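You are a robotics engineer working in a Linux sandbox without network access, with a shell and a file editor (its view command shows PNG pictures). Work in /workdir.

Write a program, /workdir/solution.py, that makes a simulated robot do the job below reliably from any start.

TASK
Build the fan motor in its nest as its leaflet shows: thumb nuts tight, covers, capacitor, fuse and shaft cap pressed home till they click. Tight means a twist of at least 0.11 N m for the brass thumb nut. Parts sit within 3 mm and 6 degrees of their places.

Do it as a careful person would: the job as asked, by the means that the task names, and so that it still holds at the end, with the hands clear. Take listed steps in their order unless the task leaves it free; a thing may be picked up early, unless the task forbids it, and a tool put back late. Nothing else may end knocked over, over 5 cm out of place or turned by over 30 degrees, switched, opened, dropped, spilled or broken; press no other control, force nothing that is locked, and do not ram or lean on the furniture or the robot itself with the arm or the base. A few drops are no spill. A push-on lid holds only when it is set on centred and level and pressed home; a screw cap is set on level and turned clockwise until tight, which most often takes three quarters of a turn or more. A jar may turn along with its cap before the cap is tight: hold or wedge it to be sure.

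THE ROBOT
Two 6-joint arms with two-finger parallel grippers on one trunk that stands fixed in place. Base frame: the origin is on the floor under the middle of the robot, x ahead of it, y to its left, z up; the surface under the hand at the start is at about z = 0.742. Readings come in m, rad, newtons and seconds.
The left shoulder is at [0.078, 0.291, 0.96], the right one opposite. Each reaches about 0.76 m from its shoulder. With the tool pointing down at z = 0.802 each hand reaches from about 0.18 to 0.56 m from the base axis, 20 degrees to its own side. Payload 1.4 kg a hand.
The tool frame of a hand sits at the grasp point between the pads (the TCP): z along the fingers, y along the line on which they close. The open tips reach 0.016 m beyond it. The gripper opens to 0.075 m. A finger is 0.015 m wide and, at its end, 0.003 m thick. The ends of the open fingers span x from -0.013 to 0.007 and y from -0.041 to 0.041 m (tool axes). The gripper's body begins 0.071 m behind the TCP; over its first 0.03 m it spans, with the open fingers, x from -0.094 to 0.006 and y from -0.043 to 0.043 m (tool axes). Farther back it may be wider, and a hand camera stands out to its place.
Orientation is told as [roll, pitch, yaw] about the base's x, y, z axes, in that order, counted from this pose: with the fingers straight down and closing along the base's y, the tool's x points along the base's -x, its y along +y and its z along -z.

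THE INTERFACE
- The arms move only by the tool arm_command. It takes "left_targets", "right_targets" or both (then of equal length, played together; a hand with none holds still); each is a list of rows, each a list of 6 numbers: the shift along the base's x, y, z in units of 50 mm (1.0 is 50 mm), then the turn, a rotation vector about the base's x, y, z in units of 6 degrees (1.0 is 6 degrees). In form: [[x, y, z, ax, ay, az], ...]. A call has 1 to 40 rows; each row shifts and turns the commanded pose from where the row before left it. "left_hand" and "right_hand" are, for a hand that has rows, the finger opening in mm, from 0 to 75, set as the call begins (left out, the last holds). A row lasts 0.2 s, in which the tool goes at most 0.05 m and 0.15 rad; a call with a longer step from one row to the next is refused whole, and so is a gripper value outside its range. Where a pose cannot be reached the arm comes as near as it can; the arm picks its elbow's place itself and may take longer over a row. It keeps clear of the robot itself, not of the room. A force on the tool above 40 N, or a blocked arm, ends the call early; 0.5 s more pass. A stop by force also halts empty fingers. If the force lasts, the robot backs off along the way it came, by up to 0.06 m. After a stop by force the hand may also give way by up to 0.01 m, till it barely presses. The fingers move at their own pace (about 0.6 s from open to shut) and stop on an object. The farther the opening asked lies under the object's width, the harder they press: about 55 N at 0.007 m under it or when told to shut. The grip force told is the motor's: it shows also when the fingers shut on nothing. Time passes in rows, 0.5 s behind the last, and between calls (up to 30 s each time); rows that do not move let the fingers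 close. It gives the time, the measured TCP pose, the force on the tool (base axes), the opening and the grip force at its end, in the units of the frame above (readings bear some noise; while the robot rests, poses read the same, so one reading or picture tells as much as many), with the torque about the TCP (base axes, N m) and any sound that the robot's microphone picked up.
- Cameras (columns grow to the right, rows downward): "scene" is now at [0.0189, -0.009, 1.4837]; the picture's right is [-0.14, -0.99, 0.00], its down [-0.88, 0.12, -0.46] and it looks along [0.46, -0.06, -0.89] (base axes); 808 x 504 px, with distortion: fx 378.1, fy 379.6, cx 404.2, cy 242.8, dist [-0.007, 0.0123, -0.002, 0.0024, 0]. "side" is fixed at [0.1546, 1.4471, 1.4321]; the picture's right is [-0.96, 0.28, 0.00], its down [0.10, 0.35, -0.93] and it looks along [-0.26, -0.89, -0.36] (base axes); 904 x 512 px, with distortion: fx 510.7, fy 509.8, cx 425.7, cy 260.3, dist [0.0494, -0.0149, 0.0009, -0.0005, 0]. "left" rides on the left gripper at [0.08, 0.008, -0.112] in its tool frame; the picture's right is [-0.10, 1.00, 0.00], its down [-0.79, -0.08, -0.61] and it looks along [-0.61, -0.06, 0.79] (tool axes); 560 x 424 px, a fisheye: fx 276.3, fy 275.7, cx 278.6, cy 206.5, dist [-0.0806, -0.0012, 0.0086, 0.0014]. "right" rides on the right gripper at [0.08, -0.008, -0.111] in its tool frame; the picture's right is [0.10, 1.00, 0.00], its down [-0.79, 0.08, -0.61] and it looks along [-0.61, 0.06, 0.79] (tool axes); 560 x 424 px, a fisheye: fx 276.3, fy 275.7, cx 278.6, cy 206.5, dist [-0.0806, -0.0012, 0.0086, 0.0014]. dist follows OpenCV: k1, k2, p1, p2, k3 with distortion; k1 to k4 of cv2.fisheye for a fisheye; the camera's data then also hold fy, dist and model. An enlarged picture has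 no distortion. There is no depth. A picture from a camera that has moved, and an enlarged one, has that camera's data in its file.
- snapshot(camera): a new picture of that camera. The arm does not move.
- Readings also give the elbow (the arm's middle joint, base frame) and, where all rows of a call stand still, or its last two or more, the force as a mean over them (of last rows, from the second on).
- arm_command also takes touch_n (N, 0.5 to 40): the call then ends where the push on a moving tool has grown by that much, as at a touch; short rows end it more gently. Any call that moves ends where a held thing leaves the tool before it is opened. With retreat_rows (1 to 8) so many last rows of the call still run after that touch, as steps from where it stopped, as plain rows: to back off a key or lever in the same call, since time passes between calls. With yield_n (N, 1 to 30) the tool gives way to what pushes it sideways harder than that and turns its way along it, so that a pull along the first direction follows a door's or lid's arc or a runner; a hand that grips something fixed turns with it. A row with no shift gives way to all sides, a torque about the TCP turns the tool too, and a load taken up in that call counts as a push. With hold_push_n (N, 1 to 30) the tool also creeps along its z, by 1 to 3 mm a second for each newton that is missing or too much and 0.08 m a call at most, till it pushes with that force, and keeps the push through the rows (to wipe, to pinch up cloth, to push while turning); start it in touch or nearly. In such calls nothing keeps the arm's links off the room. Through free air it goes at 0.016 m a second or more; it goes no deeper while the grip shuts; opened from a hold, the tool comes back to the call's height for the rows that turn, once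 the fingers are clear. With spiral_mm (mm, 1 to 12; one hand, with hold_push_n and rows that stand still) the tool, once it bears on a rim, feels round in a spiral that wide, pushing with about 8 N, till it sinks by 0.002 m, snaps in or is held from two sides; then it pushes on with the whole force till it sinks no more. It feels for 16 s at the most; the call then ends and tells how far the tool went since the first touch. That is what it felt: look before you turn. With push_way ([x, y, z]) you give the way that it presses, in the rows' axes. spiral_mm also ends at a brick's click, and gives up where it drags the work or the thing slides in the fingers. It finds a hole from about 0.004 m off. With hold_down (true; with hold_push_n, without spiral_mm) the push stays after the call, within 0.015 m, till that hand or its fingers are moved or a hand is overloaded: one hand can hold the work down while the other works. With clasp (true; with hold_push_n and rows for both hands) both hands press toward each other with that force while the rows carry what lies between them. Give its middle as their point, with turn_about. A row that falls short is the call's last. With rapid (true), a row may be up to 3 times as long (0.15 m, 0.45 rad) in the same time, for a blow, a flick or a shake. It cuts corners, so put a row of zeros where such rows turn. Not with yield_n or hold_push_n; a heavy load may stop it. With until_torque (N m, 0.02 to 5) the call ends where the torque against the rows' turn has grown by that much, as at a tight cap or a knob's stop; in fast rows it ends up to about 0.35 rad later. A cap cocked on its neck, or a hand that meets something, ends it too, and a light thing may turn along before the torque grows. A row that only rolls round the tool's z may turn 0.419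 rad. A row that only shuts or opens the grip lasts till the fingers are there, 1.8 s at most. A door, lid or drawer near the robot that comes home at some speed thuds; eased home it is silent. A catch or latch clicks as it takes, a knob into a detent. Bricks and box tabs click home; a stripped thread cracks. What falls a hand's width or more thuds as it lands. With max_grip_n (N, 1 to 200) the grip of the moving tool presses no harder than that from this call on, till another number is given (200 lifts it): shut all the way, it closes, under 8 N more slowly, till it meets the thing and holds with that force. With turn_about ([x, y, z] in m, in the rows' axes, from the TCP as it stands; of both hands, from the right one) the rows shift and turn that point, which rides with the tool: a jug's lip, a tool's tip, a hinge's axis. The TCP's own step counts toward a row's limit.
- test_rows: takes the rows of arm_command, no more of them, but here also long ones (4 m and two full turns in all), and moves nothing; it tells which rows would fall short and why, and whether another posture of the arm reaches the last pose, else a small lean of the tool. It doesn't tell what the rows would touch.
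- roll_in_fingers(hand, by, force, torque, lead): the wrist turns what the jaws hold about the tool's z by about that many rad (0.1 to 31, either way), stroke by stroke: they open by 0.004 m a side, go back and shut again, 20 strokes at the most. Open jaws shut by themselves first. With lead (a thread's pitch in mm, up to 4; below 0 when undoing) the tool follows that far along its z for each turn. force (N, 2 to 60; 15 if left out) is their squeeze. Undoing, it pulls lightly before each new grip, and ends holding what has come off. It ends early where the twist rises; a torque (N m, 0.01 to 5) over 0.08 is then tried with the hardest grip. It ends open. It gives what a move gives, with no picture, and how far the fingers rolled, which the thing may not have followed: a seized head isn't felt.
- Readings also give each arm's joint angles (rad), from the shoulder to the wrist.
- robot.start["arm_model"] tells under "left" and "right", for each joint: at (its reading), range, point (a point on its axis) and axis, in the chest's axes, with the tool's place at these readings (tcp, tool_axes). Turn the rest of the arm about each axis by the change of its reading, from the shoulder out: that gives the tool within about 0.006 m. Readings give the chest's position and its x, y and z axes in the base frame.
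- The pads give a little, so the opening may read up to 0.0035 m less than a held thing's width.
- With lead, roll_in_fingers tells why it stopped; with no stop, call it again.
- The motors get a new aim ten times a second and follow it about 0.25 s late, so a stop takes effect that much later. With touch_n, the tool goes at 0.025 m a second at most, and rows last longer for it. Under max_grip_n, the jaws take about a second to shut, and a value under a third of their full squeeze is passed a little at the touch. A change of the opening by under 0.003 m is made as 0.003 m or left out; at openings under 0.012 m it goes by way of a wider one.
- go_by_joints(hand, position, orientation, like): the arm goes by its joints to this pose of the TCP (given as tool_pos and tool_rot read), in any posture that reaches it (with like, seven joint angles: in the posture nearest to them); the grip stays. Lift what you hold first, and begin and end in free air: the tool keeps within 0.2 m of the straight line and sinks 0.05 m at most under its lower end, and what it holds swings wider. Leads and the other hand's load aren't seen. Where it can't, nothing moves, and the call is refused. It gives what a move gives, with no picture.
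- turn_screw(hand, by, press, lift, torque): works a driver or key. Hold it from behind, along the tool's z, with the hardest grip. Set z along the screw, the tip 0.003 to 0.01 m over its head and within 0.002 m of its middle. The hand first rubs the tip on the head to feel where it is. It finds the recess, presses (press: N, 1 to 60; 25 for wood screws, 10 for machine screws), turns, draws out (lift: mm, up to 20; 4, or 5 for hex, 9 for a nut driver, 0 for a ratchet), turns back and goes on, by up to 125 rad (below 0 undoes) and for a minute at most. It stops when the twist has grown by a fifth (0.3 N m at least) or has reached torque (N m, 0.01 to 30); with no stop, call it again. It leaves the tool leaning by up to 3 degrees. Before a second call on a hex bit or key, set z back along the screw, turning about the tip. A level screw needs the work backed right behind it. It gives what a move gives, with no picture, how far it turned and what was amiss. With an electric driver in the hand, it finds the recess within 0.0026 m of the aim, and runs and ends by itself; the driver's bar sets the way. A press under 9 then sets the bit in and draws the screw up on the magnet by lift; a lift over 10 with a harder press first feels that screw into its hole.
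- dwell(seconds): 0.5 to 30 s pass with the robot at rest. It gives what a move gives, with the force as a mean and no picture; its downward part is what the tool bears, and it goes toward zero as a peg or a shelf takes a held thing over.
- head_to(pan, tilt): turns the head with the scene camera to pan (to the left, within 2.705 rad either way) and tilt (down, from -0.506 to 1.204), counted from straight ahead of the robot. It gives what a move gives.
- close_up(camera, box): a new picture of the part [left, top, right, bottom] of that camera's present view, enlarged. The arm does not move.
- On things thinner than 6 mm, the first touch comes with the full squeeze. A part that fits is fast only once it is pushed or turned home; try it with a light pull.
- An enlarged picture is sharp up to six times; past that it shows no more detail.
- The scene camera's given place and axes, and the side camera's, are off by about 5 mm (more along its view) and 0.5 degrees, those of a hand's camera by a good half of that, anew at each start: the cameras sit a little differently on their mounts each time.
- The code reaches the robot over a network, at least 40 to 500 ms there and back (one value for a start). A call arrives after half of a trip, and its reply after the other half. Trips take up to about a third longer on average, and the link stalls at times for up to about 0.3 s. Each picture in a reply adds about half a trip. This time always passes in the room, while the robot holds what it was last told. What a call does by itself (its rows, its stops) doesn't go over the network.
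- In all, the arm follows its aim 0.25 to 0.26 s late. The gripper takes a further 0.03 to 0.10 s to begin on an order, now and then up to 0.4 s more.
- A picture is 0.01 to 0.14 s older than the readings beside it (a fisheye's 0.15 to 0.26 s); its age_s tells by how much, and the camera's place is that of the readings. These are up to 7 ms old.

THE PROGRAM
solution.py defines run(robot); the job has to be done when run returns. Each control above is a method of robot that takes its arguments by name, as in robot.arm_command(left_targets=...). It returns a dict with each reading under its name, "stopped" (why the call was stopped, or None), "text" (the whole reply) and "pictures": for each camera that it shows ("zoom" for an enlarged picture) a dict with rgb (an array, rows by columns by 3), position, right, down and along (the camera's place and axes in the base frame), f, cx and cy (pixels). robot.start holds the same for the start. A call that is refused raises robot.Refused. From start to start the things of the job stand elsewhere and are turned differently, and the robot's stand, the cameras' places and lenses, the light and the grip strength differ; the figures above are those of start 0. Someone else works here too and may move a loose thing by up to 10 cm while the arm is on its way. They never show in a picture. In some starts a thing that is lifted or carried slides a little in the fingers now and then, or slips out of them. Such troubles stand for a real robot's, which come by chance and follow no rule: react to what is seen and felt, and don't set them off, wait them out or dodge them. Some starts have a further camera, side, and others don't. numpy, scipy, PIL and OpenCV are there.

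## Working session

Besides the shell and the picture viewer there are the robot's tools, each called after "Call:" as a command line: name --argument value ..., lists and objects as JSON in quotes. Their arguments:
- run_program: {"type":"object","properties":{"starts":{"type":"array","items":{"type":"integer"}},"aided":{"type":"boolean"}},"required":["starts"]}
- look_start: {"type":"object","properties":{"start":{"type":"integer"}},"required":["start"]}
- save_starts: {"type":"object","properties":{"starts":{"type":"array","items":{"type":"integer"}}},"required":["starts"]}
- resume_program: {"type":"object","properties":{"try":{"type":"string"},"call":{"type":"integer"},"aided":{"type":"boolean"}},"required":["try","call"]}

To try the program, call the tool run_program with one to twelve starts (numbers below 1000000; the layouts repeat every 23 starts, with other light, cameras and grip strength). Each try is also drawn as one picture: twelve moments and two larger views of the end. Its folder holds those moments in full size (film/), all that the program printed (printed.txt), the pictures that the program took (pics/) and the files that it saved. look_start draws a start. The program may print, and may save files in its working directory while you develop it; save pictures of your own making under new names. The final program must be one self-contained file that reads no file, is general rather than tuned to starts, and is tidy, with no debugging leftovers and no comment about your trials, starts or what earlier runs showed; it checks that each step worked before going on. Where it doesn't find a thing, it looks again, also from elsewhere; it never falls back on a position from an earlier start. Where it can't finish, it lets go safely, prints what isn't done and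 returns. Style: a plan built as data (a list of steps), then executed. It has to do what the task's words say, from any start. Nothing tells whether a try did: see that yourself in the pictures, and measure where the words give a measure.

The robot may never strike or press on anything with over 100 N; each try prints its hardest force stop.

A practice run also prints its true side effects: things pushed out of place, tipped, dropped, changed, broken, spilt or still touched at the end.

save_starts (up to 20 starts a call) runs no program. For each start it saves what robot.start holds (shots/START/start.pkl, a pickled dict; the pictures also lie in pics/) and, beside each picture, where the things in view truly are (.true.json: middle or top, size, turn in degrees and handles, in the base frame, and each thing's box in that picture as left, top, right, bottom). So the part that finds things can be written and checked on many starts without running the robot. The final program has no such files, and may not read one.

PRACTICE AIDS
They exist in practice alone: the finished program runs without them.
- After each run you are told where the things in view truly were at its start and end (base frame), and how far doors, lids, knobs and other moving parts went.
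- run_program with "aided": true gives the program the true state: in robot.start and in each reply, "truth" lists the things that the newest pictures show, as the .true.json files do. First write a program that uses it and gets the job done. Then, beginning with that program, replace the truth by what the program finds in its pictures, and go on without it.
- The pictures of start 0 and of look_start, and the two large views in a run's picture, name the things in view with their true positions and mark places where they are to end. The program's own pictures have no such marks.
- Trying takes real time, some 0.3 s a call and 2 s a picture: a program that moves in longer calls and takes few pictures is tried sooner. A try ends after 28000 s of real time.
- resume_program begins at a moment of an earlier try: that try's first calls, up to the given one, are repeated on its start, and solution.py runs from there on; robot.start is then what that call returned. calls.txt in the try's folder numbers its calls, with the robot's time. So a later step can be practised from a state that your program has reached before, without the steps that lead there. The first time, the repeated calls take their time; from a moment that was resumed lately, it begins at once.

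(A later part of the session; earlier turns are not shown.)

```bash
cd /workdir; cat src/72_fitting.py src/55_bench.py
```

```text
# ---------------------------------------------------------------- fitting a part

class Fitting:
    """A held part on its way down into its seat."""

    OFFSETS = np.array([(0, 0), (0, 0), (1.3, 0), (-1.3, 0), (0, 1), (0, -1), (2.4, 0), (-2.4, 0), (1.2, 1.2), (-1.2, -1.2),
                        (1.2, -1.2), (-1.2, 1.2)]) * MM

    def __init__(self, bench, thing, step, plan):
        self.bench, self.thing, self.step, self.plan, self.hand = bench, thing, step, plan, plan.hand
        self.goal = plan.tool @ inverse(plan.grasp)
        self.seat = pose(carry(bench.pose(bench.nest), np.array(step.seat) * MM), self.goal[:3, :3])
        self.drops = self.goal[2, 3] > self.seat[2, 3] + MM
        self.guide = bench.last_built(step.guide)
        self.widest = min(0.45 * thing.kind.bulk.half.min(), 7 * MM)

    @property
    def point(self):
        return self.bench.belief[self.thing][:3, 3]

    def foot(self):
        return self.bench.pose(self.thing)[:3, 3]

    def height(self):
        return self.foot()[2] - TABLE_Z

    def target(self, height, guided=False):
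        """The place of the part's foot at a height over the table; if guided, on the axis of the part that it meets."""
        place = np.r_[self.goal[:2, 3], TABLE_Z + height]
        if guided and self.guide is not self.bench.nest:
            place[:2] = carry(self.bench.pose(self.guide), UP * self.guide.kind.height)[:2]
        return place

    def tool(self, place):
        return pose(place, self.goal[:3, :3]) @ inverse(self.bench.belief[self.thing])

    def look(self, place):
        bench = self.bench
        bench.orient(self.hand)
        bench.belief.loosen(self.thing, IN_HAND / 9)
        points = np.r_[carry(bench.pose(self.thing), self.thing.kind.corners), [place - UP * 0.015]]
        check_hold(bench, self.hand, self.thing, self.guide, points=points)

    def line_up(self, height):
        for _ in range(4):
            self.look(self.target(height, True))
            over = self.target(height + 8 * MM, True)
            if clearance(gripper(self.hand.width), self.tool(self.goal[:3, 3]), self.bench.obstacles(), 0) < -4 * MM:
                raise Trouble(f"the {self.thing.name} has moved in the fingers")
            tilt = np.linalg.norm(vector_of(self.bench.pose(self.thing) @ inverse(self.goal)))
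            if np.linalg.norm((self.foot() - over) * [1, 1, 0.5]) < 3.5 * MM and tilt < 2 * DEG:
                break
            self.hand.settle(self.hand.line(self.tool(over), 0.01))

    def enter(self, gate, depth, guided):
        """Rubs the part about on the rim of a gate until it sinks in."""
        hand, extra = self.hand, np.zeros(3)
        sight = spin(2, heading(self.foot() - hand.camera()[:3, 3]))[:, :2]
        lead = hand.line(self.tool(self.target(gate - MM, guided)), 3 * MM)
        for k, offset in enumerate(np.tile(self.OFFSETS, (2, 1))):
            place = self.target(gate - MM, guided) + sight @ offset
            hand.rub(self.tool(place + extra), self.point, 1.2 + 0.05 * k, min((2 + k) * MM, self.widest), lead)
            self.look(place)
            aside = np.linalg.norm((self.foot() - self.target(gate, guided))[:2])
            if aside < 4 * MM and self.height() < gate - depth:
                return
            if aside < 4 * MM or self.height() > gate + MM:
                lead, extra = (), np.clip(extra + (place - self.foot()) * [0.5, 0.5, 0], -4 * MM, 4 * MM)
            else:
                over = self.tool(self.target(gate + 8 * MM, guided))
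                hand.glide(moved(hand.true(), UP * (gate + 8 * MM - self.height())))
                lead = [*hand.line(over, 3 * MM), *hand.line(self.tool(place), 3 * MM, over)]
        raise Trouble(f"the {self.thing.name} does not go in")

    def lower(self, height, force):
        """Lets the part down to a height, where it bears on what it meets."""
        tool = self.tool(self.target(height))
        self.hand.rub(tool, self.point, force, force * 2 * MM, self.hand.line(tool, 3 * MM))

    def run(self):
        gates, end = np.array(self.step.gates) * MM, self.goal[2, 3] - TABLE_Z
        top = max(self.step.top * MM, end)
        travel(self.bench, self.hand, self.tool(self.target(top + 12 * MM, True)))
        try:
            self.line_up(top)
            for k, gate in enumerate(gates[gates > end + 2 * MM]):
                self.enter(gate, min(2 * MM, (gate - end) / 2), k == 0)
            self.lower(end, 0 if self.drops else 2)
        except Trouble:
            self.hand.glide(moved(self.hand.true(), UP * max(0, top + 12 * MM - self.height())))
            raise

    def inspect(self):
        """Looks at the part once it is let go; tells how far over its seat it is, and how much it leans."""
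        bench, hand, thing = self.bench, self.hand, self.thing
        hand.settle([hand.q])
        bench.orient(hand)
        bench.put(thing, self.seat, spread((0.8, 0.8, 2), (2, 2, 1)))
        if not bench.look(hand, thing, doubt=spread(3, 6)):
            thing.lost = True
            raise Trouble(f"the {thing.name} is not in its seat")
        return self.foot()[2] - self.seat[2, 3], angle_between(bench.pose(thing)[:3, 2], UP)

    def thumb(self, most):
        """Presses on the part, which was let go, with the fingertips."""
        bench, hand, turn = self.bench, self.hand, self.plan.tool[:3, :3]
        opening, height = np.array(self.thing.kind.thumb) * MM
        tip = FINGERTIPS[np.argmin(FINGERTIPS @ turn[2])]
        touch = pose(carry(bench.pose(self.thing), UP * height) - turn @ tip, turn)
        if np.linalg.norm((touch - hand.true())[:3, 3]) > 0.05:
            travel(bench, hand, moved(touch, UP * 0.06), self.plan.opening)
        hand.settle(hand.line(moved(touch, UP * 8 * MM), 0.008))
        hand.grip(opening)
        bench.orient(hand)
        hand.sounds = ""
        hand.rub(touch, tip, 1.5, 0, hand.line(touch, 3 * MM))
        self.press(touch, tip, most)
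        hand.grip(self.plan.opening)
        hand.glide(moved(touch, UP * 0.02))

    def press(self, tool, point, most):
        """Pushes a point of the tool down ever harder, until there is a click; then eases off."""
        hand, force = self.hand, 0
        while force < most and not hand.clicked():
            force = 0 if hand.push(tool, point, np.linspace(force, force + 4, 4)[1:]) else force + 4
            if not force:
                break
        hand.push(tool, point, np.linspace(force, 0, 4))
        self.thing.clicked |= hand.clicked()


# ---------------------------------------------------------------- the bench: where things are

@dataclass(eq=False)
class Thing:
    name: str
    kind: Kind
    holder: object = None
    lost: bool = True
    built: bool = False
    clicked: bool = False
    hidden: bool = False        # whether only a hand's camera has found it
    strain: object = None       # how the fingers squash it
    fitting: object = None      # how it was set in


class Bench:
    """The nest, the things round it and the hands. The nest, as first seen, fixes the frame."""

    ON_TABLE = spread((3, 3, 0.3), (0.4, 0.4, 3))

    def __init__(self, robot, names):
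        self.robot, self.belief = robot, Belief()
        self.belief.set("stand", np.zeros(6), spread((7, 7, 1), (0.1, 0.1, 0.8)))
        self.hands = [Hand(robot, side, self.belief) for side in ("left", "right")]
        self.nest = Thing("nest", NEST, built=True)
        self.things = [self.nest, *(Thing(name, KINDS[name]) for name in [*names, "stand"])]
        self.built = [self.nest]
        self.frame = robot.start["pictures"]["scene"]["rgb"].shape[1::-1]
        self.leaflet = self.clutter = self.free = self.unseen = self.view = None
        self.doubts = []

    def pose(self, thing):
        return thing.holder.true() @ self.belief[thing] if thing.holder else self.belief[thing]

    def put(self, thing, T, cov, holder=None):
        self.belief.set(thing, T, cov)
        thing.holder, thing.lost, thing.strain = holder, False, np.eye(4)

    def present(self, but=()):
        return [thing for thing in self.things if not thing.lost and thing not in but]

    def loose(self, but=()):
        return [thing for thing in self.present(but) if thing.kind.holds and not thing.built]

    def nearest_loose(self, name):
        loose = [thing for thing in self.loose() if thing.name == name]
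        if not loose:
            raise Trouble(f"no {name} is in sight")
        return min(loose, key=lambda thing: np.linalg.norm((self.pose(thing) - self.pose(self.nest))[:3, 3]))

    def last_built(self, name):
        return [thing for thing in self.built if thing.name == name][-1]

    def perched(self, thing):
        """Whether a thing is known to sit on the work, where the head camera does not look for it."""
        return not thing.lost and carry(self.pose(thing), thing.kind.corners)[:, 2].min() > TABLE_Z + 8 * MM

    def bodies(self, things):
        return [(thing.kind.solids, self.pose(thing) @ thing.strain) for thing in things]

    # ------------------------------------------------------------ looking from the head

    def overview(self):
        """The table as the head camera sees it, stitched from four enlarged pictures."""
        boxes = [np.array([u, v, u + 1 / 3, v + 1 / 3]) * (self.frame * 2) for u in (0.17, 0.497) for v in (0.2, 0.525)]
        picture, whites = stitch([self.robot.close_up(camera="scene", box=box.tolist())["pictures"]["zoom"] for box in boxes])
        return Survey(View(picture, camera_of(picture)), whites)

    def survey(self):
        """Finds the nest if it is not known yet, and every loose thing anew."""
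        survey = self.overview()
        if self.nest.lost:
            found = survey.find([NEST], [], survey.seen)
            if not found:
                raise Trouble("the nest is not in sight")
            T = found[0].pose
            self.put(self.nest, NEST.resting(T[:3, 3], heading(T[:3, 0]), False), spread(0.01, 0.001))
            self.leaflet = survey.leaflet(found[0].pose)
        for thing in self.things:
            thing.lost |= not (thing.built or thing.holder or thing.hidden or self.perched(thing))
        self.search(survey, doubts=self.doubts)
        self.chart(survey)

    def fixed(self):
        return [([LEAFLET], self.leaflet), ([SHELF], np.eye(4))]

    def search(self, survey, in_front=(), doubts=()):
        """Looks for the lost things on the table round the nest; gives those that were found."""
        area, found = np.linalg.norm(survey.cells - self.pose(self.nest)[:3, 3], axis=-1) < 0.45, []
        for thorough in (False, True):
            lost = [thing for thing in self.things if thing.lost]
            known = [*self.bodies(self.present()), *self.fixed(), *in_front]
            for one in survey.find([thing.kind for thing in lost], known, area, doubts, thorough):
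                found.append(next(thing for thing in lost if thing.lost and thing.kind is one.kind))
                self.put(found[-1], one.pose, self.ON_TABLE)
        return found

    def chart(self, survey):
        """Notes the free mat, and as clutter whatever else stands on it."""
        view = survey.view
        mat = survey.blur(survey.mat, 2 * MM) > 0.35
        hull = cv2.convexHull(cv2.findNonZero(cv2.erode(np.uint8(mat), np.ones((15, 15)))))
        table = cv2.fillConvexPoly(np.zeros(mat.shape, np.uint8), hull, 1) > 0
        known = cv2.dilate(survey.flatten(view.silhouette(self.bodies(self.present()))), np.ones((11, 11))) > 0
        hidden = cv2.dilate(survey.flatten(view.silhouette(self.fixed())), np.ones((11, 11))) > 0
        bare = np.maximum(survey.mat, survey.likeness(survey.flat, WOOD))
        clutter = (survey.blur(bare, 2 * MM) < 0.25) & table & survey.seen & ~known & ~hidden
        clutter &= np.linalg.norm(survey.cells - self.pose(self.nest)[:3, 3], axis=-1) < 0.55
        cells = survey.cells[::3, ::3][clutter[::3, ::3]]
        heights = np.clip(survey.blur(clutter, 12 * MM)[::3, ::3][clutter[::3, ::3]] * 0.1, 0.015, 0.055)
        self.clutter = np.vstack([cells + np.outer(heights * share, UP) for share in (0.5, 1)])
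        room = cv2.distanceTransform(np.uint8(table & ~clutter & ~hidden & survey.seen), cv2.DIST_L2, 5) * survey.CELL
        self.unseen = survey.cells[::5, ::5][((known | hidden) & table | clutter)[::5, ::5]]
        even = cv2.erode(np.uint8(mat | known), np.ones((15, 15))) > 0
        self.free = np.c_[survey.cells[::5, ::5][even[::5, ::5]], room[::5, ::5][even[::5, ::5]]]

    # ------------------------------------------------------------ looking from a hand

    def group(self, thing):
        """The thing; the nest comes with the square parts that are built onto it."""
        return [one for one in self.present() if one.built and one.kind.turns] if thing is self.nest else [thing]

    def in_the_way(self, hand, view, thing):
        """The bodies that could hide a part of the thing."""
        def cone(one):
            ray = carry(self.pose(one), one.kind.middle) - view.eye
            return ray, np.arcsin(min(1, one.kind.radius / np.linalg.norm(ray)))

        ray, width = cone(thing)
        near = [one for one in self.present(self.group(thing)) if angle_between(cone(one)[0], ray) < cone(one)[1] + width]
        return self.bodies(near) + [(gripper(hand.width)[:3], hand.true())]

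    def match(self, hand, view, thing):
        """Fits a thing to a hand's picture; also gives how its pose there hangs on the belief, and its spread."""
        view.camera, T = hand.camera(), self.pose(thing)
        about = carry(T, thing.kind.middle)
        rates = self.belief.rates([*hand.errors, thing], lambda: twist_of(
            view.camera @ inverse(hand.camera()) @ self.pose(thing) @ inverse(T), about))
        prior = rates @ self.belief.cov @ rates.T + spread(0.1, 0.1)
        reach = 3 * np.sqrt(np.linalg.eigvalsh(prior[:3, :3])[-1])
        search = reach if reach * view.f / np.linalg.norm(about - view.eye) > 14 else 0
        return view.fit(self.bodies(self.group(thing)), self.in_the_way(hand, view, thing), about, prior, search), rates, prior

    def study(self, hand, view, thing, need=0.5):
        """Lets the belief learn from a hand's picture of a thing, if enough of its edges are there."""
        fit, rates, prior = self.match(hand, view, thing)
        if fit.support < need:
            return False
        ray = np.r_[fit.about - view.eye, 0, 0, 0] * 0.08 * MM / thing.kind.bulk.half.max()
        blur = np.eye(6) + fit.gain @ (spread(0.08, 0.1) + np.outer(ray, ray))
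        gain = np.linalg.solve(blur, fit.gain)
        mean = twist_of(fit.motion, fit.about)
        mean = prior @ np.linalg.solve(np.eye(6) + gain @ prior, np.linalg.solve(blur, (np.linalg.inv(prior) + fit.gain) @ mean))
        self.belief.absorb(rates, prior, mean, gain)
        return True

    def look(self, hand, thing, *others, doubt=None, points=None, margin=10 * MM):
        """Takes a picture of a thing and fits it, and then others; tells whether the thing was there.

        If it does not fit as expected, it is sought once more with `doubt` added to its pose.
        """
        view = self.view = hand.picture(carry(self.pose(thing), thing.kind.corners) if points is None else points, margin)
        seen = self.study(hand, view, thing)
        if not seen and doubt is not None:
            self.belief.loosen(thing, doubt)
            seen = self.study(hand, view, thing)
        for other in others:
            self.study(hand, view, other)
        return seen

    def orient(self, hand):
        """Finds where the hand truly is, by the nest."""
        if not self.look(hand, self.nest):
            self.belief.loosen(hand.wander, np.diag((2 * hand.WANDER) ** 2))
            if not self.look(hand, self.nest):
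                raise Trouble("the hand's camera does not find the nest")

    def aim_camera(self, hand):
        """Finds how the camera sits on the hand, by the open fingers."""
        T = hand.true()
        view = hand.picture(carry(T, np.vstack([wire.corners for wire in OPEN_FINGERS])), 10 * MM)
        rates = self.belief.rates([hand.mount], lambda: twist_of(view.camera @ inverse(hand.camera()), T[:3, 3]))
        prior = rates @ self.belief.cov @ rates.T + spread(0.1, 0.05)
        fit = view.fit([(OPEN_FINGERS, T)], [], T[:3, 3], prior, 10 * MM)
        if fit.support > 0.7:
            self.belief.absorb(rates, prior, twist_of(fit.motion, T[:3, 3]), fit.gain)
        return fit.support > 0.7

    # ------------------------------------------------------------ room

    def cloud(self, thing):
        """Points on a thing, each with the distance that a hand must keep from it."""
        points = carry(self.pose(thing), thing.kind.skin)
        return np.c_[points, np.full(len(points), 0 if thing.built or not thing.kind.holds else 2 * MM)]

    def obstacles(self, but=()):
        """Such points on everything that a hand must keep off."""
        room = (carry(self.leaflet, LEAFLET_FACE), 6 * MM), (SHELF_EDGE, 10 * MM), (self.clutter, 3 * MM)
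        return np.vstack([*(self.cloud(thing) for thing in self.present(but) if not thing.holder),
                          *(np.c_[points, np.full(len(points), keep)] for points, keep in room)])


def clearance(solids, T, obstacles, enough=0.03):
    """How far some solids at a pose are from the table and the obstacles, up to `enough`."""
    gap = enough
    for solid in solids:
        corners = carry(T, solid.corners)
        low, high = corners.min(0) - enough - 0.015, corners.max(0) + enough + 0.015
        near = obstacles[obstacles[:, 2] > low[2]]
        near = near[(near[:, 0] > low[0]) & (near[:, 0] < high[0]) & (near[:, 1] > low[1]) & (near[:, 1] < high[1])]
        gaps = solid.distance((near[:, :3] - T[:3, 3]) @ T[:3, :3]) - near[:, 3]
        gap = min(gap, corners[:, 2].min() - TABLE_Z, gaps.min(initial=enough))
    return gap
```

```bash
cd /workdir; cat src/50_hand.py src/65_travel.py src/20_models.py
```

```text
# ---------------------------------------------------------------- a hand: an arm with its errors and its camera

class Hand(Arm):
    """Moves and looks in the table's true frame, by what is believed of the arm's errors."""

    FRICTION = np.array([6, 14, -10, 10, 10, 10]) * 1e-3
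    DRAG = np.array([4.5, 12, 8, 8, 7, 6]) * 1e-3
    SHAKE = np.array([1.5, 1.5, -1.3, -1.3, 1.1, 1.1, -0.9, -0.9, 0.7, 0.7, -0.5, -0.5, 0, 0, 0])
    PLAY = np.array([2, 2.5, 2.5, 2, 1.2, 1]) * 1e-3
    WANDER = np.array([3, 6, 8, 6, 4, 4]) * 1e-3
    CENTRE = np.array([0.5, 0, TABLE_Z])

    def __init__(self, robot, side, belief):
        super().__init__(robot, side)
        self.belief = belief
        first = robot.start["pictures"][side]
        self.lens = {key: first[key] for key in ("f", "cx", "cy", "dist")}
        self.offsets, self.wander, self.play, self.mount = ((side, n) for n in ("offsets", "wander", "play", "mount"))
        self.errors = ["stand", self.offsets, self.wander, self.play, self.mount]
        belief.set(self.offsets, np.zeros(6), np.diag(np.array([0.025, 0.025, 0.04, 0.06, 0.04, 0.05]) ** 2))
        belief.set(self.wander, np.zeros(6), np.diag(self.WANDER ** 2))
        belief.set(self.play, np.zeros(6), np.diag(self.PLAY ** 2))
        belief.set(self.mount, inverse(self.reading) @ camera_of(first), spread(3, 0.4))
        self.trim, self.burden = np.zeros(6), None
        self.calibrated = False

    def error(self):
        return self.belief[self.offsets] + self.belief[self.wander] + self.belief[self.play]

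    def true(self, q=None):
        """The tool's true pose at these joint readings, or now."""
        return motion(self.belief["stand"], self.CENTRE) @ self.tool((self.q if q is None else q) + self.error())

    def joints(self, tools):
        """The joint readings at which the tool truly has these poses."""
        error = self.error()
        least_bend = np.arctan2(0.245, 0.06) + self.LOW[2] + error[2]
        return self.solve(inverse(motion(self.belief["stand"], self.CENTRE)) @ tools, max(least_bend, 0.1)) - error

    def reaches(self, tools, margin=0.06):
        q = self.joints(tools)
        return (self.slack(q) > margin) & (q[..., 2] + self.error()[2] > self.LOW[2])

    def camera(self):
        return self.true() @ self.belief[self.mount]

    def picture(self, points, margin):
        """An enlarged view of some points and of a margin (m) round them."""
        local = carry(inverse(self.camera()), points)
        angle = np.minimum(np.arctan2(np.linalg.norm(local[:, :2], axis=1), local[:, 2]), 1.2)
        radius = self.lens["f"] * angle * (1 + self.lens["dist"][0] * angle ** 2)
        pixels = np.array([self.lens["cx"], self.lens["cy"]]) + unit(local[:, :2]) * radius[:, None]
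        pixels = np.clip(pixels, (70, 10), (490, 330))
        half = np.ptp(pixels, axis=0).max() / 2 + self.lens["f"] * margin / np.linalg.norm(local, axis=1).min()
        half = np.clip(half, 45, 165)
        middle = np.clip((pixels.min(0) + pixels.max(0)) / 2, half, (560 - half, 424 - half))
        box = np.r_[middle - half, middle + half].tolist()
        return View(self.robot.close_up(camera=self.side, box=box)["pictures"]["zoom"], self.camera())

    def bias(self, q):
        """What the aim must differ from the joints for the arm to carry itself and its load."""
        return self.trim + (self.forcing(q, UP * self.burden[0], self.burden[1]) if self.burden else 0)

    def send(self, aims, opening=None, **options):
        """Runs through joint aims, and lets the belief forget what the move has changed."""
        before, swing = self.q, np.ptp(np.r_[[self.q], aims], axis=0)
        stopped = self.follow(aims, opening, **options)
        travel = np.maximum(np.abs(self.q - before), swing - 2 * np.abs(self.FRICTION))
        for name, size, keep in ((self.play, self.PLAY, np.exp(-travel / 0.008)),
                                 (self.wander, self.WANDER, np.full(6, np.exp(-np.linalg.norm(self.q - before) / 1.5)))):
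            self.belief.fade(name, keep, size)
        return stopped

    def move(self, path, opening=None, **options):
        return self.send([q + self.bias(q) for q in path], opening, **options)

    def line(self, goal, step, start=None):
        """Joint places along a straight way of the tool."""
        start = self.true() if start is None else start
        twist = twist_of(goal @ inverse(start), start[:3, 3])
        count = int(max(np.linalg.norm(twist[:3]) / step, np.linalg.norm(twist[3:]) / 0.1)) + 1
        return self.joints(np.array([motion(twist * (k + 1) / count, start[:3, 3]) @ start for k in range(count)]))

    def settle(self, path, opening=None, shake=SHAKE):
        """Runs a path in free air and ends with fading shakes, which take the joints through their friction."""
        if stopped := self.move([*path, *(path[-1] + np.outer(shake, self.FRICTION))], opening):
            raise Trouble(stopped)
        miss = path[-1] - self.q
        self.trim += miss * np.clip(np.abs(miss / self.FRICTION).max() / 2, 0.3, 0.8)

    def glide(self, tool, step=4 * MM):
        """Goes slowly and straight, with a light tremor so that the joints do not trail."""
        path = self.line(tool, step)
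        return self.move([*(path + 0.8 * np.outer(np.resize([1, 1, -1, -1], len(path)), self.FRICTION)), path[-1]])

    def rub(self, tool, point, force, radius, lead=()):
        """Touches down at a pose and bears on it, shaking and circling ever less, so that a held part feels about."""
        share = np.linspace(0, 1, len(self.SHAKE))
        circle = spin(2, 16 * share + self.reply["time_s"])[:, :, 0] * radius * np.interp(share, (0, 0.2, 0.85), (0, 1, 0))[:, None]
        path = self.joints(np.array([moved(tool, shift) for shift in circle]))
        self.move([*lead, *(q + self.forcing(q, -UP * force * min(1, 4 * part), point) + shake * self.FRICTION
                            for q, part, shake in zip(path, share, self.SHAKE))])

    def push(self, tool, point, forces):
        """Aims at a pose and pushes a point of the tool straight down on top of that, a row for each force."""
        q = self.joints(tool)
        return self.move([q + self.forcing(q, -UP * force, point) for force in forces])

    def home_in(self, point, place, within):
        for _ in range(3):
            miss = place - carry(self.true(), point)
            if np.linalg.norm(miss) < within or np.linalg.norm(self.wrench[:3]) > 5:
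                break
            self.nudge(point, miss)

    def nudge(self, point, shift):
        """Shifts a point of the tool a little by shoulder and wrist alone, while friction holds the rest."""
        joints = [1, 3, 4]
        rates = self.jacobian(self.q + self.error(), point)[:3, joints]
        step = np.zeros(6)
        step[joints] = np.linalg.solve(rates.T @ rates + 0.015 ** 2 * np.eye(3), rates.T @ shift)
        centre, way = self.q + self.bias(self.q), np.sign(step)
        lead = np.maximum((self.aim - centre) * way, self.DRAG)
        aim = np.where(np.abs(step) > 1e-3, centre + way * lead + step, self.aim)
        self.send([(self.aim + aim) / 2, aim])

    def grip(self, opening):
        self.send([self.aim] * 2, opening)

    def clicked(self):
        return "snap" in self.sounds or "click" in self.sounds


# ---------------------------------------------------------------- getting about

def route(bench, hand, goal, opening):
    """Joint places from here to the goal's that keep the hand and its load off everything."""
    solids = gripper(max(opening or 0, hand.width))
    solids += [Hull(carry(bench.belief[thing], thing.kind.corners) / MM) for thing in bench.things if thing.holder is hand]
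    obstacles = bench.obstacles()
    ends = [hand.true(), hand.true(goal)]
    room = 0.025 if hand.calibrated else 0.05
    gaps = [clearance(solids, T, obstacles, room) for T in ends]

    def by_way_of(height, back):
        vias = [moved(T, UP * max(height - T[2, 3], 0) + back * unit((hand.base - T[:3, 3]) * [1, 1, 0])) for T in ends]
        knots = [hand.q, *np.clip(hand.joints(np.array(vias)), hand.LOW + 0.05, hand.HIGH - 0.05), goal]
        return np.vstack([np.linspace(a, b, int(np.abs(b - a).max() / 0.01) + 2)[1:] for a, b in zip(knots, knots[1:])])

    def paced(path):
        """The path in steps that are short near its ends, and how far each lies from the ends."""
        tools = hand.true(np.r_[[hand.q], path])
        turns = np.linalg.norm(vector_of(tools[1:, :3, :3] @ tools[:-1, :3, :3].transpose(0, 2, 1)), axis=1)
        way = np.cumsum(np.maximum(np.linalg.norm(np.diff(tools[:, :3, 3], axis=0), axis=1), 0.3 * turns))
        pace = np.clip(0.008 + 0.4 * np.minimum(way, way[-1] - way), 0, 0.037)
        rows = np.cumsum(np.diff(way, prepend=0) / pace)
        picks = np.searchsorted(rows, np.linspace(0, rows[-1], int(rows[-1]) + 2)[1:]).clip(0, len(path) - 1)
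        return path[picks], np.c_[way, way[-1] - way][picks]

    lowest = min(T[2, 3] for T in ends)
    paths = [paced(by_way_of(lowest + rise, back)) for rise in np.arange(0, 0.25, 0.03) for back in (0, 0.04, 0.1)]
    best = np.inf, None
    for path, away in sorted(paths, key=lambda one: len(one[0])):
        harm = 0
        for T, need in zip(hand.true(path), np.minimum((gaps + 0.25 * away).min(1) - 2 * MM, room)):
            harm += max(0, need - clearance(solids, T, obstacles, room)) ** 2
            if harm > best[0]:
                break
        if harm < best[0]:
            best = harm, path
        if harm == 0:
            break
    return best[1]


def travel(bench, hand, tool, opening=None):
    """Takes the hand through free air to a pose, with the other hand out of the way."""
    if not hand.reaches(tool, -0.03):
        raise Trouble("a place is out of reach")
    for other in bench.hands:
        if other is not hand:
            park(bench, other)
    hand.settle(route(bench, hand, hand.joints(tool), opening), opening)


def park(bench, hand):
    if np.abs(hand.q - hand.rest).max() > 0.1:
        hand.move(route(bench, hand, hand.rest, None))


def vantage(bench, hand, point, distance, swivel, pitch):
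    """A free tool pose from which the hand's camera looks at a point, as near as can be to the one described."""
    radial, mount = heading(point - hand.base), hand.belief[hand.mount]
    tries = np.array(list(itertools.product(np.arange(0, 0.2, 0.03), np.arange(-1.2, 1.3, 0.2), np.arange(-0.3, 1.5, 0.1))))
    tries = tries[np.argsort(np.abs(tries - [0, swivel, pitch]) @ [8, 1, 1])]
    turns = spin(2, radial + tries[:, 1]) @ spin(1, -tries[:, 2]) @ DOWN
    tools = np.tile(np.eye(4), (len(tries), 1, 1))
    tools[:, :3, :3] = turns
    tools[:, :3, 3] = point - turns @ mount[:3, 3] - turns @ mount[:3, 2] * (distance + tries[:, :1])
    obstacles, room = bench.obstacles(), 0.025 if hand.calibrated else 0.055
    for tool in tools[hand.reaches(tools, 0.1)]:
        if clearance(gripper(0.05), tool, obstacles, room) >= room:
            return tool
    raise Trouble("the hand finds no place to look from")


def calibrate(bench, hand):
    """Learns the arm's errors from a few views of the nest."""
    hand.settle([hand.rest], 75 * MM)
    bench.aim_camera(hand)
    for view in ((0.32, 0, 0), (0.27, -0.9, 0.4), (0.27, 0.9, 0.2)):
        travel(bench, hand, vantage(bench, hand, bench.pose(bench.nest)[:3, 3], *view), 50 * MM)
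        bench.orient(hand)
        hand.calibrated = True


# ---------------------------------------------------------------- the things of the job

@dataclass(eq=False)
class Kind:
    """A sort of thing. Its z is up when it is built in, from its foot; sizes are in mm."""
    solids: list
    colours: tuple          # dark and bright end of each of its colours, in balanced light
    holds: tuple = ()       # how far down, as heights over its foot, the fingertips may reach; the best first
    jaws: tuple = (0, 0)    # its width there along x and y
    turns: int = 0          # how many turns about z leave it the same; 0 if it is round
    reversible: bool = False
    stands: bool = True     # whether it is likely to be found standing
    lies: bool = False
    marks: tuple = ()       # places, with their normals, that differ in colour and so tell its ends apart
    squash: float = 99.0    # how far under its width the fingers are sent
    thumb: tuple = ()       # the opening with which the fingertips press on it, and at what height
    weight: float = 0.0     # N

    def __post_init__(self):
        self.corners = np.vstack([solid.corners for solid in self.solids])
        self.height = self.corners[:, 2].max()
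        self.middle = UP * self.height / 2
        self.radius = np.linalg.norm(self.corners - self.middle, axis=1).max()
        self.skin = np.vstack([solid.skin() for solid in self.solids if np.ptp(solid.z) > MM])
        self.bulk = max(self.solids, key=lambda solid: solid.half.prod())

    def resting(self, place, yaw, lying):
        """Its pose on the table with its bulk over a place: standing, or lying with its top toward `yaw`."""
        turn = spin(2, yaw) @ spin(1, np.pi / 2 * lying)
        height = self.bulk.half[0] if lying else self.bulk.middle[2]
        return pose(np.r_[place[:2], TABLE_Z + height] - turn @ self.bulk.middle, turn)


def four(x, y):
    return [(x, y), (-x, y), (-x, -y), (x, -y)]


def label(x, y, z):
    """Marks for the large print near the top of a box's two broad faces."""
    return tuple(((side * x, across, up), (side, 0, 0))
                 for side in (1, -1) for across in np.linspace(-y, y, 15) for up in np.linspace(*z, 5))


def cover(colour):
    return Kind([Prism(21, (0, 20.5), bore=19, bevel=0.4, shows="tbs"),
                 Prism(21, (20.5, 22.5), bore=5.1, bevel=0.4, mouth=0.8, shows="tT"),
                 Prism(11.4, (22, 25), bore=8.7, bevel=0.4, mouth=0.8, shows="tT")],
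                (colour,), holds=(10, 14, 17), jaws=(42, 42), thumb=(31, 22.5))


POSTS = four(31.5, 31.5)
MAT = (77, 94, 76)
GREEN = ((48, 59, 47), (92, 112, 91))
BROWN = ((66, 48, 40), (128, 94, 78))
WOOD = ((105, 70, 38), (200, 146, 92))
STEEL = ((115, 110, 102), (215, 210, 204))
PAPER = ((160, 152, 132), (240, 232, 210))
BLACK = ((20, 21, 19), (82, 78, 75))

NEST = Kind([Prism((92.5, 52.4), (0, 9.6), 0.3), Prism((79.9, 39.8), (9.6, 13), 8, shows="t"),
             Prism(10.6, (12.6, 23.1), bore=8.55, bevel=0.4, mouth=0.8, shows="tsT"),
             Prism((12.4, 22.5), (13, 17), 0.3, bore=(9.5, 19.6), at=(66, 0), shows="tbTBo"),
             Prism((10.45, 14.5), (13, 17), 0.3, bore=(7.55, 11.6), at=(-66, 0), shows="tbTBo"),
             *(Prism(6, (13, 49.85), at=at) for at in POSTS),
             *(Prism(2.32, (49.8, 88), at=at, shows="s") for at in POSTS),
             *(Prism(2.5, (88, 100), at=at, bevel=0.8, shows="tso") for at in POSTS),
             *(Prism(2.8, (12.4, 15.1), at=at, shows="t") for at in four(86.2, 46.2)),
             *(Prism((16.8, 6.4), (9.6, 12.4), 0.3, at=at, shows="") for at in four(75.7, 46.2)),
             *(Prism((6.2, 10.7), (9.6, 12.4), 0.3, at=at, shows="") for at in four(86.3, 29.1))],
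            (WOOD, STEEL), turns=1)

KINDS = {
    "stator": Kind([Prism(40, (12, 30), 8.2, bore=23.5), Prism(34.8, (0, 12), bore=26, shows=""),
                    Prism(34.8, (30, 41.5), bore=26, bevel=3, shows="to"),
                    *(Prism(3, (29.9, 30), at=at, shows="t") for at in POSTS)],
                   (((100, 50, 20), (215, 125, 62)), BLACK), holds=(32,), jaws=(69.6, 69.6), turns=4, weight=5.6),
    "shield": Kind([Prism(40, (15.8, 18.8), 8.2, bore=4.8, shows="tb"),
                    Prism(10.55, (18.4, 28.7), bore=8.55, bevel=0.4, mouth=0.8, shows="tsT"),
                    *(Prism(6, (0, 15.8), at=at, bore=2.9, shows="bs") for at in POSTS),
                    *(Prism(2.85, (18.7, 18.8), at=at, shows="t") for at in POSTS),
                    *(Prism(5.2, (18.7, 18.8), at=at, shows="t") for at in ((29, 0), (0, 29), (-29, 0), (0, -29)))],
                   (STEEL,), holds=(20.3,), jaws=(21.1, 21.1), turns=4, weight=0.7),
    "rotor": Kind([Prism(4, (0, 33.3), bevel=1.2, shows="bs"), Prism(22.5, (33.3, 55.6), bevel=1.55),
                   Prism(4, (54.4, 135), bevel=1.2, shows="ts")],
                  (STEEL,), holds=(68, 90, 112), jaws=(8, 8), lies=True, weight=2.6),
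    "blue cover": cover(((25, 42, 62), (88, 118, 168))),
    "black cover": cover(BLACK),
    "felt ring": Kind([Prism(18, (0, 16), bore=11.2, bevel=0.3)], (((115, 106, 82), (228, 210, 168)),),
                      holds=(8, 11), jaws=(36, 36), reversible=True, squash=3.5),
    "capacitor": Kind([Prism((9, 19), (0, 30), 0.9, bevel=0.9)], (BLACK, ((70, 66, 62), (118, 110, 102))), holds=(12,), jaws=(18, 38), turns=2, thumb=(0, 30),
                      stands=False, lies=True, marks=label(9, 11, (19, 25))),
    "fuse": Kind([Prism((7, 11), (0, 24), 0.6, bevel=0.6)], (((125, 120, 108), (240, 232, 218)),),
                 holds=(9,), jaws=(14, 22), turns=2, thumb=(0, 24), stands=False, lies=True, marks=label(7, 7, (16.5, 20.5))),
    "shaft cap": Kind([Prism(7.2, (0, 21.5), bevel=0.5, shows="tbso")], (((112, 88, 14), (232, 190, 54)),),
                      holds=(6,), jaws=(14.4, 14.4), thumb=(0, 21.5), stands=False, lies=True,
                      marks=tuple(((x, y, 0), -UP) for x in (-2, 0, 2) for y in (-2, 0, 2))),
    "spacer": Kind([Prism(8, (0, 12), bore=4.5, bevel=0.4, mouth=0.8, shows="tbsT")], (((55, 16, 12), (175, 76, 65)),),
                   holds=(3.5,), jaws=(16, 16), reversible=True),
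    "nut": Kind([Prism(8.7, (3.7, 14), bore=2.9, mouth=0.8, shows="tbT"), Prism(8.97, (4.5, 13.2), bore=8, shows="s"),
                 Prism(6.4, (0, 3.7), bore=2.9, shows="bs")],
                (((52, 43, 12), (235, 200, 95)),), holds=(4,), jaws=(18, 18)),
    "bush": Kind([Prism(8, (0, 20), bore=4.5, bevel=0.4, mouth=0.8, shows="tbsT")], (((42, 27, 8), (215, 158, 90)),),
                 holds=(12,), jaws=(16, 16), thumb=(10, 20), reversible=True),
    "stand": Kind([Prism(33.4, (0, 7.8), bevel=0.5), Prism(26.1, (7.8, 44.8), bore=4.8, bevel=0.5, shows="tsT")],
                  (WOOD,)),
}

LEAFLET = Hull([(x, y, z) for x in (-215, 215) for y, z in ((0, 0), (160, 260), (165, 0))])
LEAFLET_FACE = np.array([(x, 0.615 * z, z) for x in np.arange(-0.215, 0.22, 0.012) for z in np.arange(0, 0.265, 0.012)])
SHELF = Hull(list(itertools.product((-110, 168), (-435, 435), (800, 863))))
SHELF_EDGE = np.array([(x, y, z) for y in np.arange(-0.435, 0.44, 0.015) for x, z in (
    *((0.168, z) for z in np.linspace(0.8, 0.863, 5)), *((x, 0.863) for x in np.arange(0.033, 0.16, 0.015)))])

FINGER = [(6.5, 0, 16), (-5.5, 0, 16), (6.5, 3, 16), (-5.5, 3, 16), (-19, 0, 0), (-19, 7, 0), (7, 7, 0), (7, 0, -70),
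          (7, 29, -70), (7, 27, -48), (-64, 0, -42), (-64, 26, -42), (-90, 0, -65), (-90, 29, -65)]
FINGERTIPS = np.array([(6.5, 0, 16), (-5.5, 0, 16)]) * MM
PAD = np.array([-1, 0, 10]) * MM
OPEN_FINGERS = [Wire([(x, side * (37.5 + y), z) for x, y, z in line]) for side in (1, -1) for line in (
    [(6.3, 0, 15.6), (-4.5, 0, 15.5), (-12.2, 0, 7.5), (-18.9, 0, -0.6), (-31.8, 0, -20.7), (-45, 0, -40.8)],
    [(7.8, 1.8, 13.6), (7.8, 3, 7.6), (7.9, 4.2, -0.4)])]
HAND_BODY = [Hull(list(itertools.product(*box))) for box in (
    ((-95, 8), (-46, 46), (-64, -102)), ((-80, -8), (-36, 36), (-100, -270)),
    ((0, 80), (-14, 14), (-117, -131)))]
HAND_BODY.append(Hull(np.array(list(itertools.product((-12, 12), (-20, 20), (-12, 12)))) @ spin(1, 38 * DEG) + (87, 0, -121.5)))


@functools.lru_cache(None)
def fingers(opening_mm):
    return [Hull([(x, side * (y + opening_mm / 2), z) for x, y, z in FINGER]) for side in (1, -1)]


def gripper(opening):
    return fingers(round(opening / MM)) + HAND_BODY
```

```bash
cd /workdir; cat dev/harness.py; cat dev/p3.py; cat src/00_head.py
```

```text
"""dev harness: logging, overlays, state pickles"""
import sys,os,pickle,io,types,traceback,time
sys.path.insert(0,'/workdir/dev')
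import numpy as np,cv2
np.set_printoptions(precision=1,suppress=True,linewidth=200)
C=types.ModuleType('core');sys.modules['core']=C
_src=open('/workdir/dev/core.py').read();open('core_used.py','w').write(_src);exec(compile(_src,os.path.abspath('core_used.py'),'exec'),C.__dict__)
from core import *
G=types.SimpleNamespace(n=0,t=0,B=None,R=None,truth=None,on=True,hook=None)
LOG=open('log.txt','w',buffering=1)
def log(*a): print(G.n,'%.0fs'%G.t,*a,file=LOG)
class Proxy:
    def __init__(s,r): s._r=r;s.start=r.start;s.Refused=r.Refused
    def __getattr__(s,k):
        f=getattr(s._r,k)
        def g(**kw):
            G.n+=1;r=f(**kw);G.t=r.get('time_s',G.t);G.last=r
            if r.get('truth'):G.truth=r['truth']
            if r.get('stopped'):log('STOPPED',r['stopped'])
            for line in r.get('text','').split('\n'):
                if line and not line.startswith(('left','right','chest','head pan','time_s','stopped')) and k!='close_up':log('TEXT',line[:260])
            return r
        return g
class P(pickle.Pickler):
    def persistent_id(s,o):
        if isinstance(o,Proxy):return 'robot'
        if isinstance(o,C.Kind):return next(k for k,v in {**KINDS,'nest':NEST}.items() if v is o)
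        if isinstance(o,C.View):return 'none'
class U(pickle.Unpickler):
    def persistent_load(s,k): return G.R if k=='robot' else None if k=='none' else {**KINDS,'nest':NEST}[k]
def save(tag,*st):
    with open(f'state_{tag}_{G.n}.pkl','wb') as f:P(f).dump((G.n,G.B,st))
def load(path):
    G.n,G.B,st=U(open(path,'rb')).load()
    for t in G.B.things:
        if t.strain is None:t.strain=np.eye(4)
    for h in G.B.hands:h.__dict__.setdefault('sounds','')
    G.B.__dict__.setdefault('frame',(808,504))
    if not hasattr(G.B,'built'):
        G.B.built=[t for t in G.B.things if t.built]
        for t in G.B.things:t.clicked=False;t.fitting=None
    return st
def rel(T):
    N=G.B.pose(G.B.nest);L=inverse(N)@T;p=L[:3,3]/MM;p[2]=(T[2,3]-TABLE_Z)/MM
    return 'at %s tilt %s yaw %.1f'%(p,np.degrees(L[:2,2]),np.degrees(np.arctan2(L[1,0],L[0,0])))
def held(h): return next((t for t in G.B.things if t.holder is h),None) if G.B else None
def wrapm(cls,name,after=None,before=None):
    f=getattr(cls,name)
    def g(*a,**k):
        x=before(*a,**k) if before else None
        r=f(*a,**k)
        if after:after(r,x,*a,**k)
        return r
    setattr(cls,name,g)
def a_send(r,x,h,aims,*a,**k):
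    if G.B is None or G.B.nest.lost:return
    t=held(h);who=[f.name for f in traceback.extract_stack()[:-2] if f.name not in('g','move','send')][-2:]
    log(' ',h.side[0],'.'.join(who),len(aims),rel(G.B.pose(t)) if t else 'tcp %s'%(h.true()[:3,3]/MM),'F',h.wrench[:3],'w%.1f g%.0f'%(h.width/MM,h.squeeze),'Tz%.2f'%h.wrench[5] if 'stroke' in who else '')
wrapm(C.Hand,'send',a_send)
NL=open('nudge.txt','w',buffering=1)
def a_nudge(r,x,h,point,shift): print(*np.round(np.r_[x[0]*1e3,(x[1]-x[0])*1e3,(h.aim-x[0])*1e3,(h.q-x[0])*1e3,h.bias(h.q)*1e3,shift*1e3,(carry(h.true(),point)-carry(h.true(x[0]),point))*1e3,h.wrench[2]],2),file=NL)
wrapm(C.Hand,'nudge',a_nudge,lambda h,*a:(h.q,h.aim))
def a_fit(r,x,*a,**k): G.fit=r
wrapm(C.View,'fit',a_fit)
def a_study(r,x,B,h,V,t,*a,**k):
    f=G.fit;tw=twist_of(f.motion,f.about)
    log('   see',t.name,'ok' if r else 'NO','sup %.2f n%d'%(f.support,f.count),'d',tw[:3]/MM,tw[3:]/DEG,rel(B.pose(t)) if t is not B.nest else '')
    if not hasattr(V,'im'):V.im=(255*(V.rgb/255.)**.75).astype(np.uint8);pickle.dump((dict(rgb=None,f=V.f,cx=V.centre[0],cy=V.centre[1]),V.camera,h.true(),h.width,t.name,x),open(f'v_{G.n}.pkl','wb'));cv2.imwrite(f'raw_{G.n}.png',V.rgb[...,::-1])
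    cam=V.camera;V.camera=h.camera()
    Pt,_=V.edges(B.bodies(B.group(t)),B.in_the_way(h,V,t),8)
    for u in V.project(Pt):cv2.circle(V.im,tuple(int(round(x*16)) for x in u),18,((255,0,255) if t.holder else (0,255,255)) if r else (255,0,0),-1,cv2.LINE_AA,4)
    V.camera=cam;cv2.imwrite(f'look_{G.n}.jpg',V.im[::-1,::-1,::-1])
wrapm(C.Bench,'study',a_study,lambda B,h,V,t,*a,**k:B.pose(t))
def a_plan(p,x,B,t,*a,**k):
    pit=lambda T:np.arctan2(-T[2,0],-T[2,2])/DEG
    log('PLAN',t.name,p and '%s pitch %.0f>%.0f final %s cost %.1f open %.0f goal %s'%(p.hand.side,pit(B.pose(t)@p.grasp),pit(p.tool),p.final,p.cost,p.opening/MM,rel(p.goal)))
wrapm(C,'plan_carry',a_plan);wrapm(C,'plan_held',a_plan)
C.print=lambda *a:log('PRINT',*a)
def a_over(S,x,B):
    G.S=S;cv2.imwrite(f'over_{G.n}.png',S.view.rgb[...,::-1])
wrapm(C.Bench,'overview',a_over)
def a_survey(r,x,B,*a,**k):
    G.B=B;log('SURVEY lost',[t.name for t in B.things if t.lost])
    V=G.S.view;im=V.rgb.copy()
    for u in V.project(V.edges(B.bodies(B.present()),(),4)[0]):cv2.circle(im,tuple(int(round(x*16)) for x in u),10,(255,0,255),-1,cv2.LINE_AA,4)
    cv2.imwrite(f'survey_{G.n}.jpg',im[...,::-1])
wrapm(C.Bench,'survey',a_survey)
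wrapm(C.Bench,'aim_camera',lambda r,x,B,h:log('mount',r,'%.2f'%G.fit.support,twist_of(G.fit.motion,G.fit.about)*1e3))
def a_cal(r,x,B,h): log('offsets',h.side,h.error()*1e3,'trim',h.trim*1e3)
wrapm(C,'calibrate',a_cal)
wrapm(C,'turn_nut',lambda r,x,h,st,se,sw,an:log('TWIST %.3f sweep %.0f lean %.0f asked %.1f turns'%(r,sw/DEG,angle_between(st[:3,2],-UP)/DEG,an/6.28)))
wrapm(C,'fetch',lambda p,x,B,t,*a,**k:save('f%02d'%G.k,t,p))
def go(robot,steps,state=None,extra=None,fix=None,tries=2):
    C.TRIES=tries
    G.R=Proxy(robot);k=-1
    try:
        if state:
            import glob
            st=load(sorted(glob.glob(f'/workdir/runs/{state[0]}*/state_*_{state[1]}.pkl'))[-1])
            if st:
                f=C.fetch
                def once(*a,**kw): C.fetch=f;return st[1]
                C.fetch=once;G.B.nearest_loose=lambda name:(G.B.__dict__.pop('nearest_loose'),st[0])[1]
            if fix:fix(G.B)
        else: G.B=C.prepare(G.R)
        for k in steps:
            G.k=k
            if 'nearest_loose' not in G.B.__dict__:save('s%02d'%k)
            log('==== STEP',k,PLAN[k])
            if not C.perform(G.B,PLAN[k]):print('GAVE UP at',k,PLAN[k],'call',G.n);return
        save('s%02d'%(k+1))
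        if extra:extra(G.B)
        print('done',G.n,'calls')
    except Exception as e:
        log(traceback.format_exc());print('FAIL at call',G.n,repr(e)[:200])
# offline planner test: ideal placement of each step; prints only what is notable
from p1 import *
import core
from core import *
def cached(n,fix=True):
    f=f'/tmp/sv{n}.pkl';B=Bench(Fake(n),NAMES)
    if not os.path.exists(f):
        B.survey();pickle.dump(([None if t.lost else B.pose(t) for t in B.things],B.leaflet,B.clutter,B.free,B.unseen),open(f,'wb'))
    P,B.leaflet,B.clutter,B.free,B.unseen=pickle.load(open(f,'rb'))
    if fix:
        pr=[(carry(T,t.kind.middle)[:2],min((np.array(x['centre'][:2]) for x in truth(n) if NM.get(x['name'],x['name'])==t.name),key=lambda c:np.linalg.norm(c-T[:2,3]),default=None)) for t,T in zip(B.things,P) if T is not None and t.name not in('rotor','capacitor')]
        pr=np.array([np.r_[a,b] for a,b in pr if b is not None]);A=np.linalg.lstsq(np.c_[pr[:,:2],np.ones(len(pr))],pr[:,2:],rcond=None)[0];f=lambda X:np.c_[X[...,:2].reshape(-1,2),np.ones(X[...,0].size)]@A
        for T in [*P,B.leaflet]:
            if T is not None:T[:2,3]=f(T[:3,3])[0]
        for X in(B.clutter,B.free,B.unseen):X[:,:2]=f(X)
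    for t,T in zip(B.things,P):
        if T is not None:B.put(t,T,B.ON_TABLE)
    for t in B.things:
        if t.lost:
            for x in truth(n):
                if NM.get(x['name'],x['name'])==t.name and all(np.linalg.norm(B.pose(o)[:2,3]-x['centre'][:2])>.018 for o in B.present() if o.name==t.name):
                    B.put(t,t.kind.resting(np.array(x['centre']),0,False),B.ON_TABLE);break
    return B
pit=lambda T:np.arctan2(-T[2,0],-T[2,2])/DEG
def aside(B,t,avoid=()):
    p=plan_aside(B,t,avoid)
    if p is None:return False
    OUT.append('[%s %s%.0f c%.1f]'%(t.name,p.hand.side[0],pit(B.pose(t)@p.grasp),p.cost));B.put(t,p.tool@inverse(p.grasp),B.ON_TABLE);return True
core.put_aside=aside
OUT=[]
if __name__=='__main__':
  for n in map(int,sys.argv[1:]):
    B=cached(n);out=OUT;out.clear();T0=time.time()
    for st in PLAN:
        if isinstance(st,Gather):
            st.do(B);out+=['STUCK:'+t.name for t in B.loose() if st.shut_off(B,t)]
        if isinstance(st,Screw):
            try:
                h,s,sw=widest_stroke(B,t,carry(B.pose(B.nest),np.array(st.seat)*MM))
                if sw<50*DEG:out.append('%s%.0f/%.0f'%(h.side[0],sw/DEG,pit(s)))
            except Trouble:out.append('NOSTROKE')
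            B.put(t,B.pose(B.nest)@pose(np.array(st.seat)*MM),spread(1,1))
        if not isinstance(st,Place):continue
        seat=B.pose(B.nest)@pose(np.array(st.seat)*MM);t=B.nearest_loose(st.part);s=st.part[:5]+':';note=False
        for k in range(6):
            p=plan_carry(B,t,st.goals(B))
            if p is None:
                L,av=hindrances(B,t,st.goals(B))
                if any([aside(B,o,av) for o in L]):continue
                s+='NONE@%s'%np.round(B.pose(t)[:2,3],2);note=True;break
            s+='%s%.0f>%.0f'%(p.hand.side[0],pit(B.pose(t)@p.grasp),pit(p.tool))+'!'*int(abs(p.grasp[2,1])>.1 and abs(p.grasp[2,1])<.99)+'R'*int(abs((B.pose(t)@p.grasp)[2,1])>.2)
            if p.final:
                d=(p.goal-seat)[2,3]/MM;s+=' d%.0f'%d*int(d>.1);note|=k>2*t.kind.lies or '!' in s or 'R' in s or (st.part=='rotor' and k>0);t.fitting=p;break
            B.put(t,p.tool@inverse(p.grasp),B.ON_TABLE);s+=','
        else:note=True;s+='LOOP'
        if note:out.append(s)
        B.put(t,seat,spread(1,1));t.built=True
        if t.fitting is None:t.fitting=B.hands[0];t.fitting.hand=t.fitting
    print(n,' '.join(out),'%.0fs'%(time.time()-T0),flush=True)
"""Builds the fan motor in its nest, step by step as the leaflet shows.

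Every thing is a small set of solids whose edges are fitted to enlarged pictures. The head camera
maps the table, the hand cameras guide each grasp and each fit, and every fit also corrects a model
of the arm's own errors. Parts are set by position, pressed by force, and checked by eye.
"""
import contextlib
import functools
import itertools
from dataclasses import dataclass

import cv2
import numpy as np
from scipy.spatial import ConvexHull, cKDTree
from scipy.spatial.transform import Rotation

MM = 1e-3
DEG = np.pi / 180
UP = np.array([0.0, 0.0, 1.0])
DOWN = np.diag([-1.0, 1, -1])
TABLE_Z = 0.742


class Trouble(Exception):
    """A step did not work out."""


@contextlib.contextmanager
def tolerated():
    """Reports a trouble and goes on."""
    try:
        yield
    except Trouble as trouble:
        print("Trouble:", trouble)


# ---------------------------------------------------------------- poses

def unit(v):
    return v / np.maximum(np.linalg.norm(v, axis=-1, keepdims=True), 1e-12)


def pose(place=(0, 0, 0), turn=None):
    out = np.eye(4)
    out[:3, 3] = place
    if turn is not None:
        out[:3, :3] = turn
    return out


def spin(axis, angle):
    """Rotation matrices about a coordinate axis; the angle may be an array."""
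    c, s = np.cos(angle), np.sin(angle)
    i, j = (axis + 1) % 3, (axis + 2) % 3
    out = np.zeros(np.shape(angle) + (3, 3))
    out[..., axis, axis] = 1
    out[..., i, i], out[..., i, j], out[..., j, i], out[..., j, j] = c, -s, s, c
    return out


def turn_of(vector):
    return cv2.Rodrigues(np.asarray(vector, float))[0]


def vector_of(turn):
    return Rotation.from_matrix(turn[..., :3, :3]).as_rotvec()


def inverse(T):
    return np.linalg.inv(T)


def carry(T, points):
    return points @ T[:3, :3].T + T[:3, 3]


def motion(twist, about):
    """The rigid motion that turns by twist[3:] about a point and shifts it by twist[:3]."""
    turn = turn_of(twist[3:])
    return pose(about - turn @ about + twist[:3], turn)


def twist_of(T, about):
    return np.r_[carry(T, about) - about, vector_of(T)]


def moved(T, shift):
    return pose(shift) @ T


def angle_between(a, b):
    return np.arccos(np.clip(unit(a) @ unit(b), -1, 1))


def turn_onto(a, b):
    """The least rotation that takes direction a to direction b."""
    return turn_of(unit(np.cross(a, b)) * angle_between(a, b))


def heading(direction):
    return np.arctan2(direction[1], direction[0])


def wrap(angle, period=2 * np.pi):
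    return (angle + period / 2) % period - period / 2


def spread(shift, turn):
    """A diagonal covariance of a twist from its deviations in mm and degrees."""
    return np.diag(np.r_[np.broadcast_to(shift, 3) * MM, np.broadcast_to(turn, 3) * DEG] ** 2)
```

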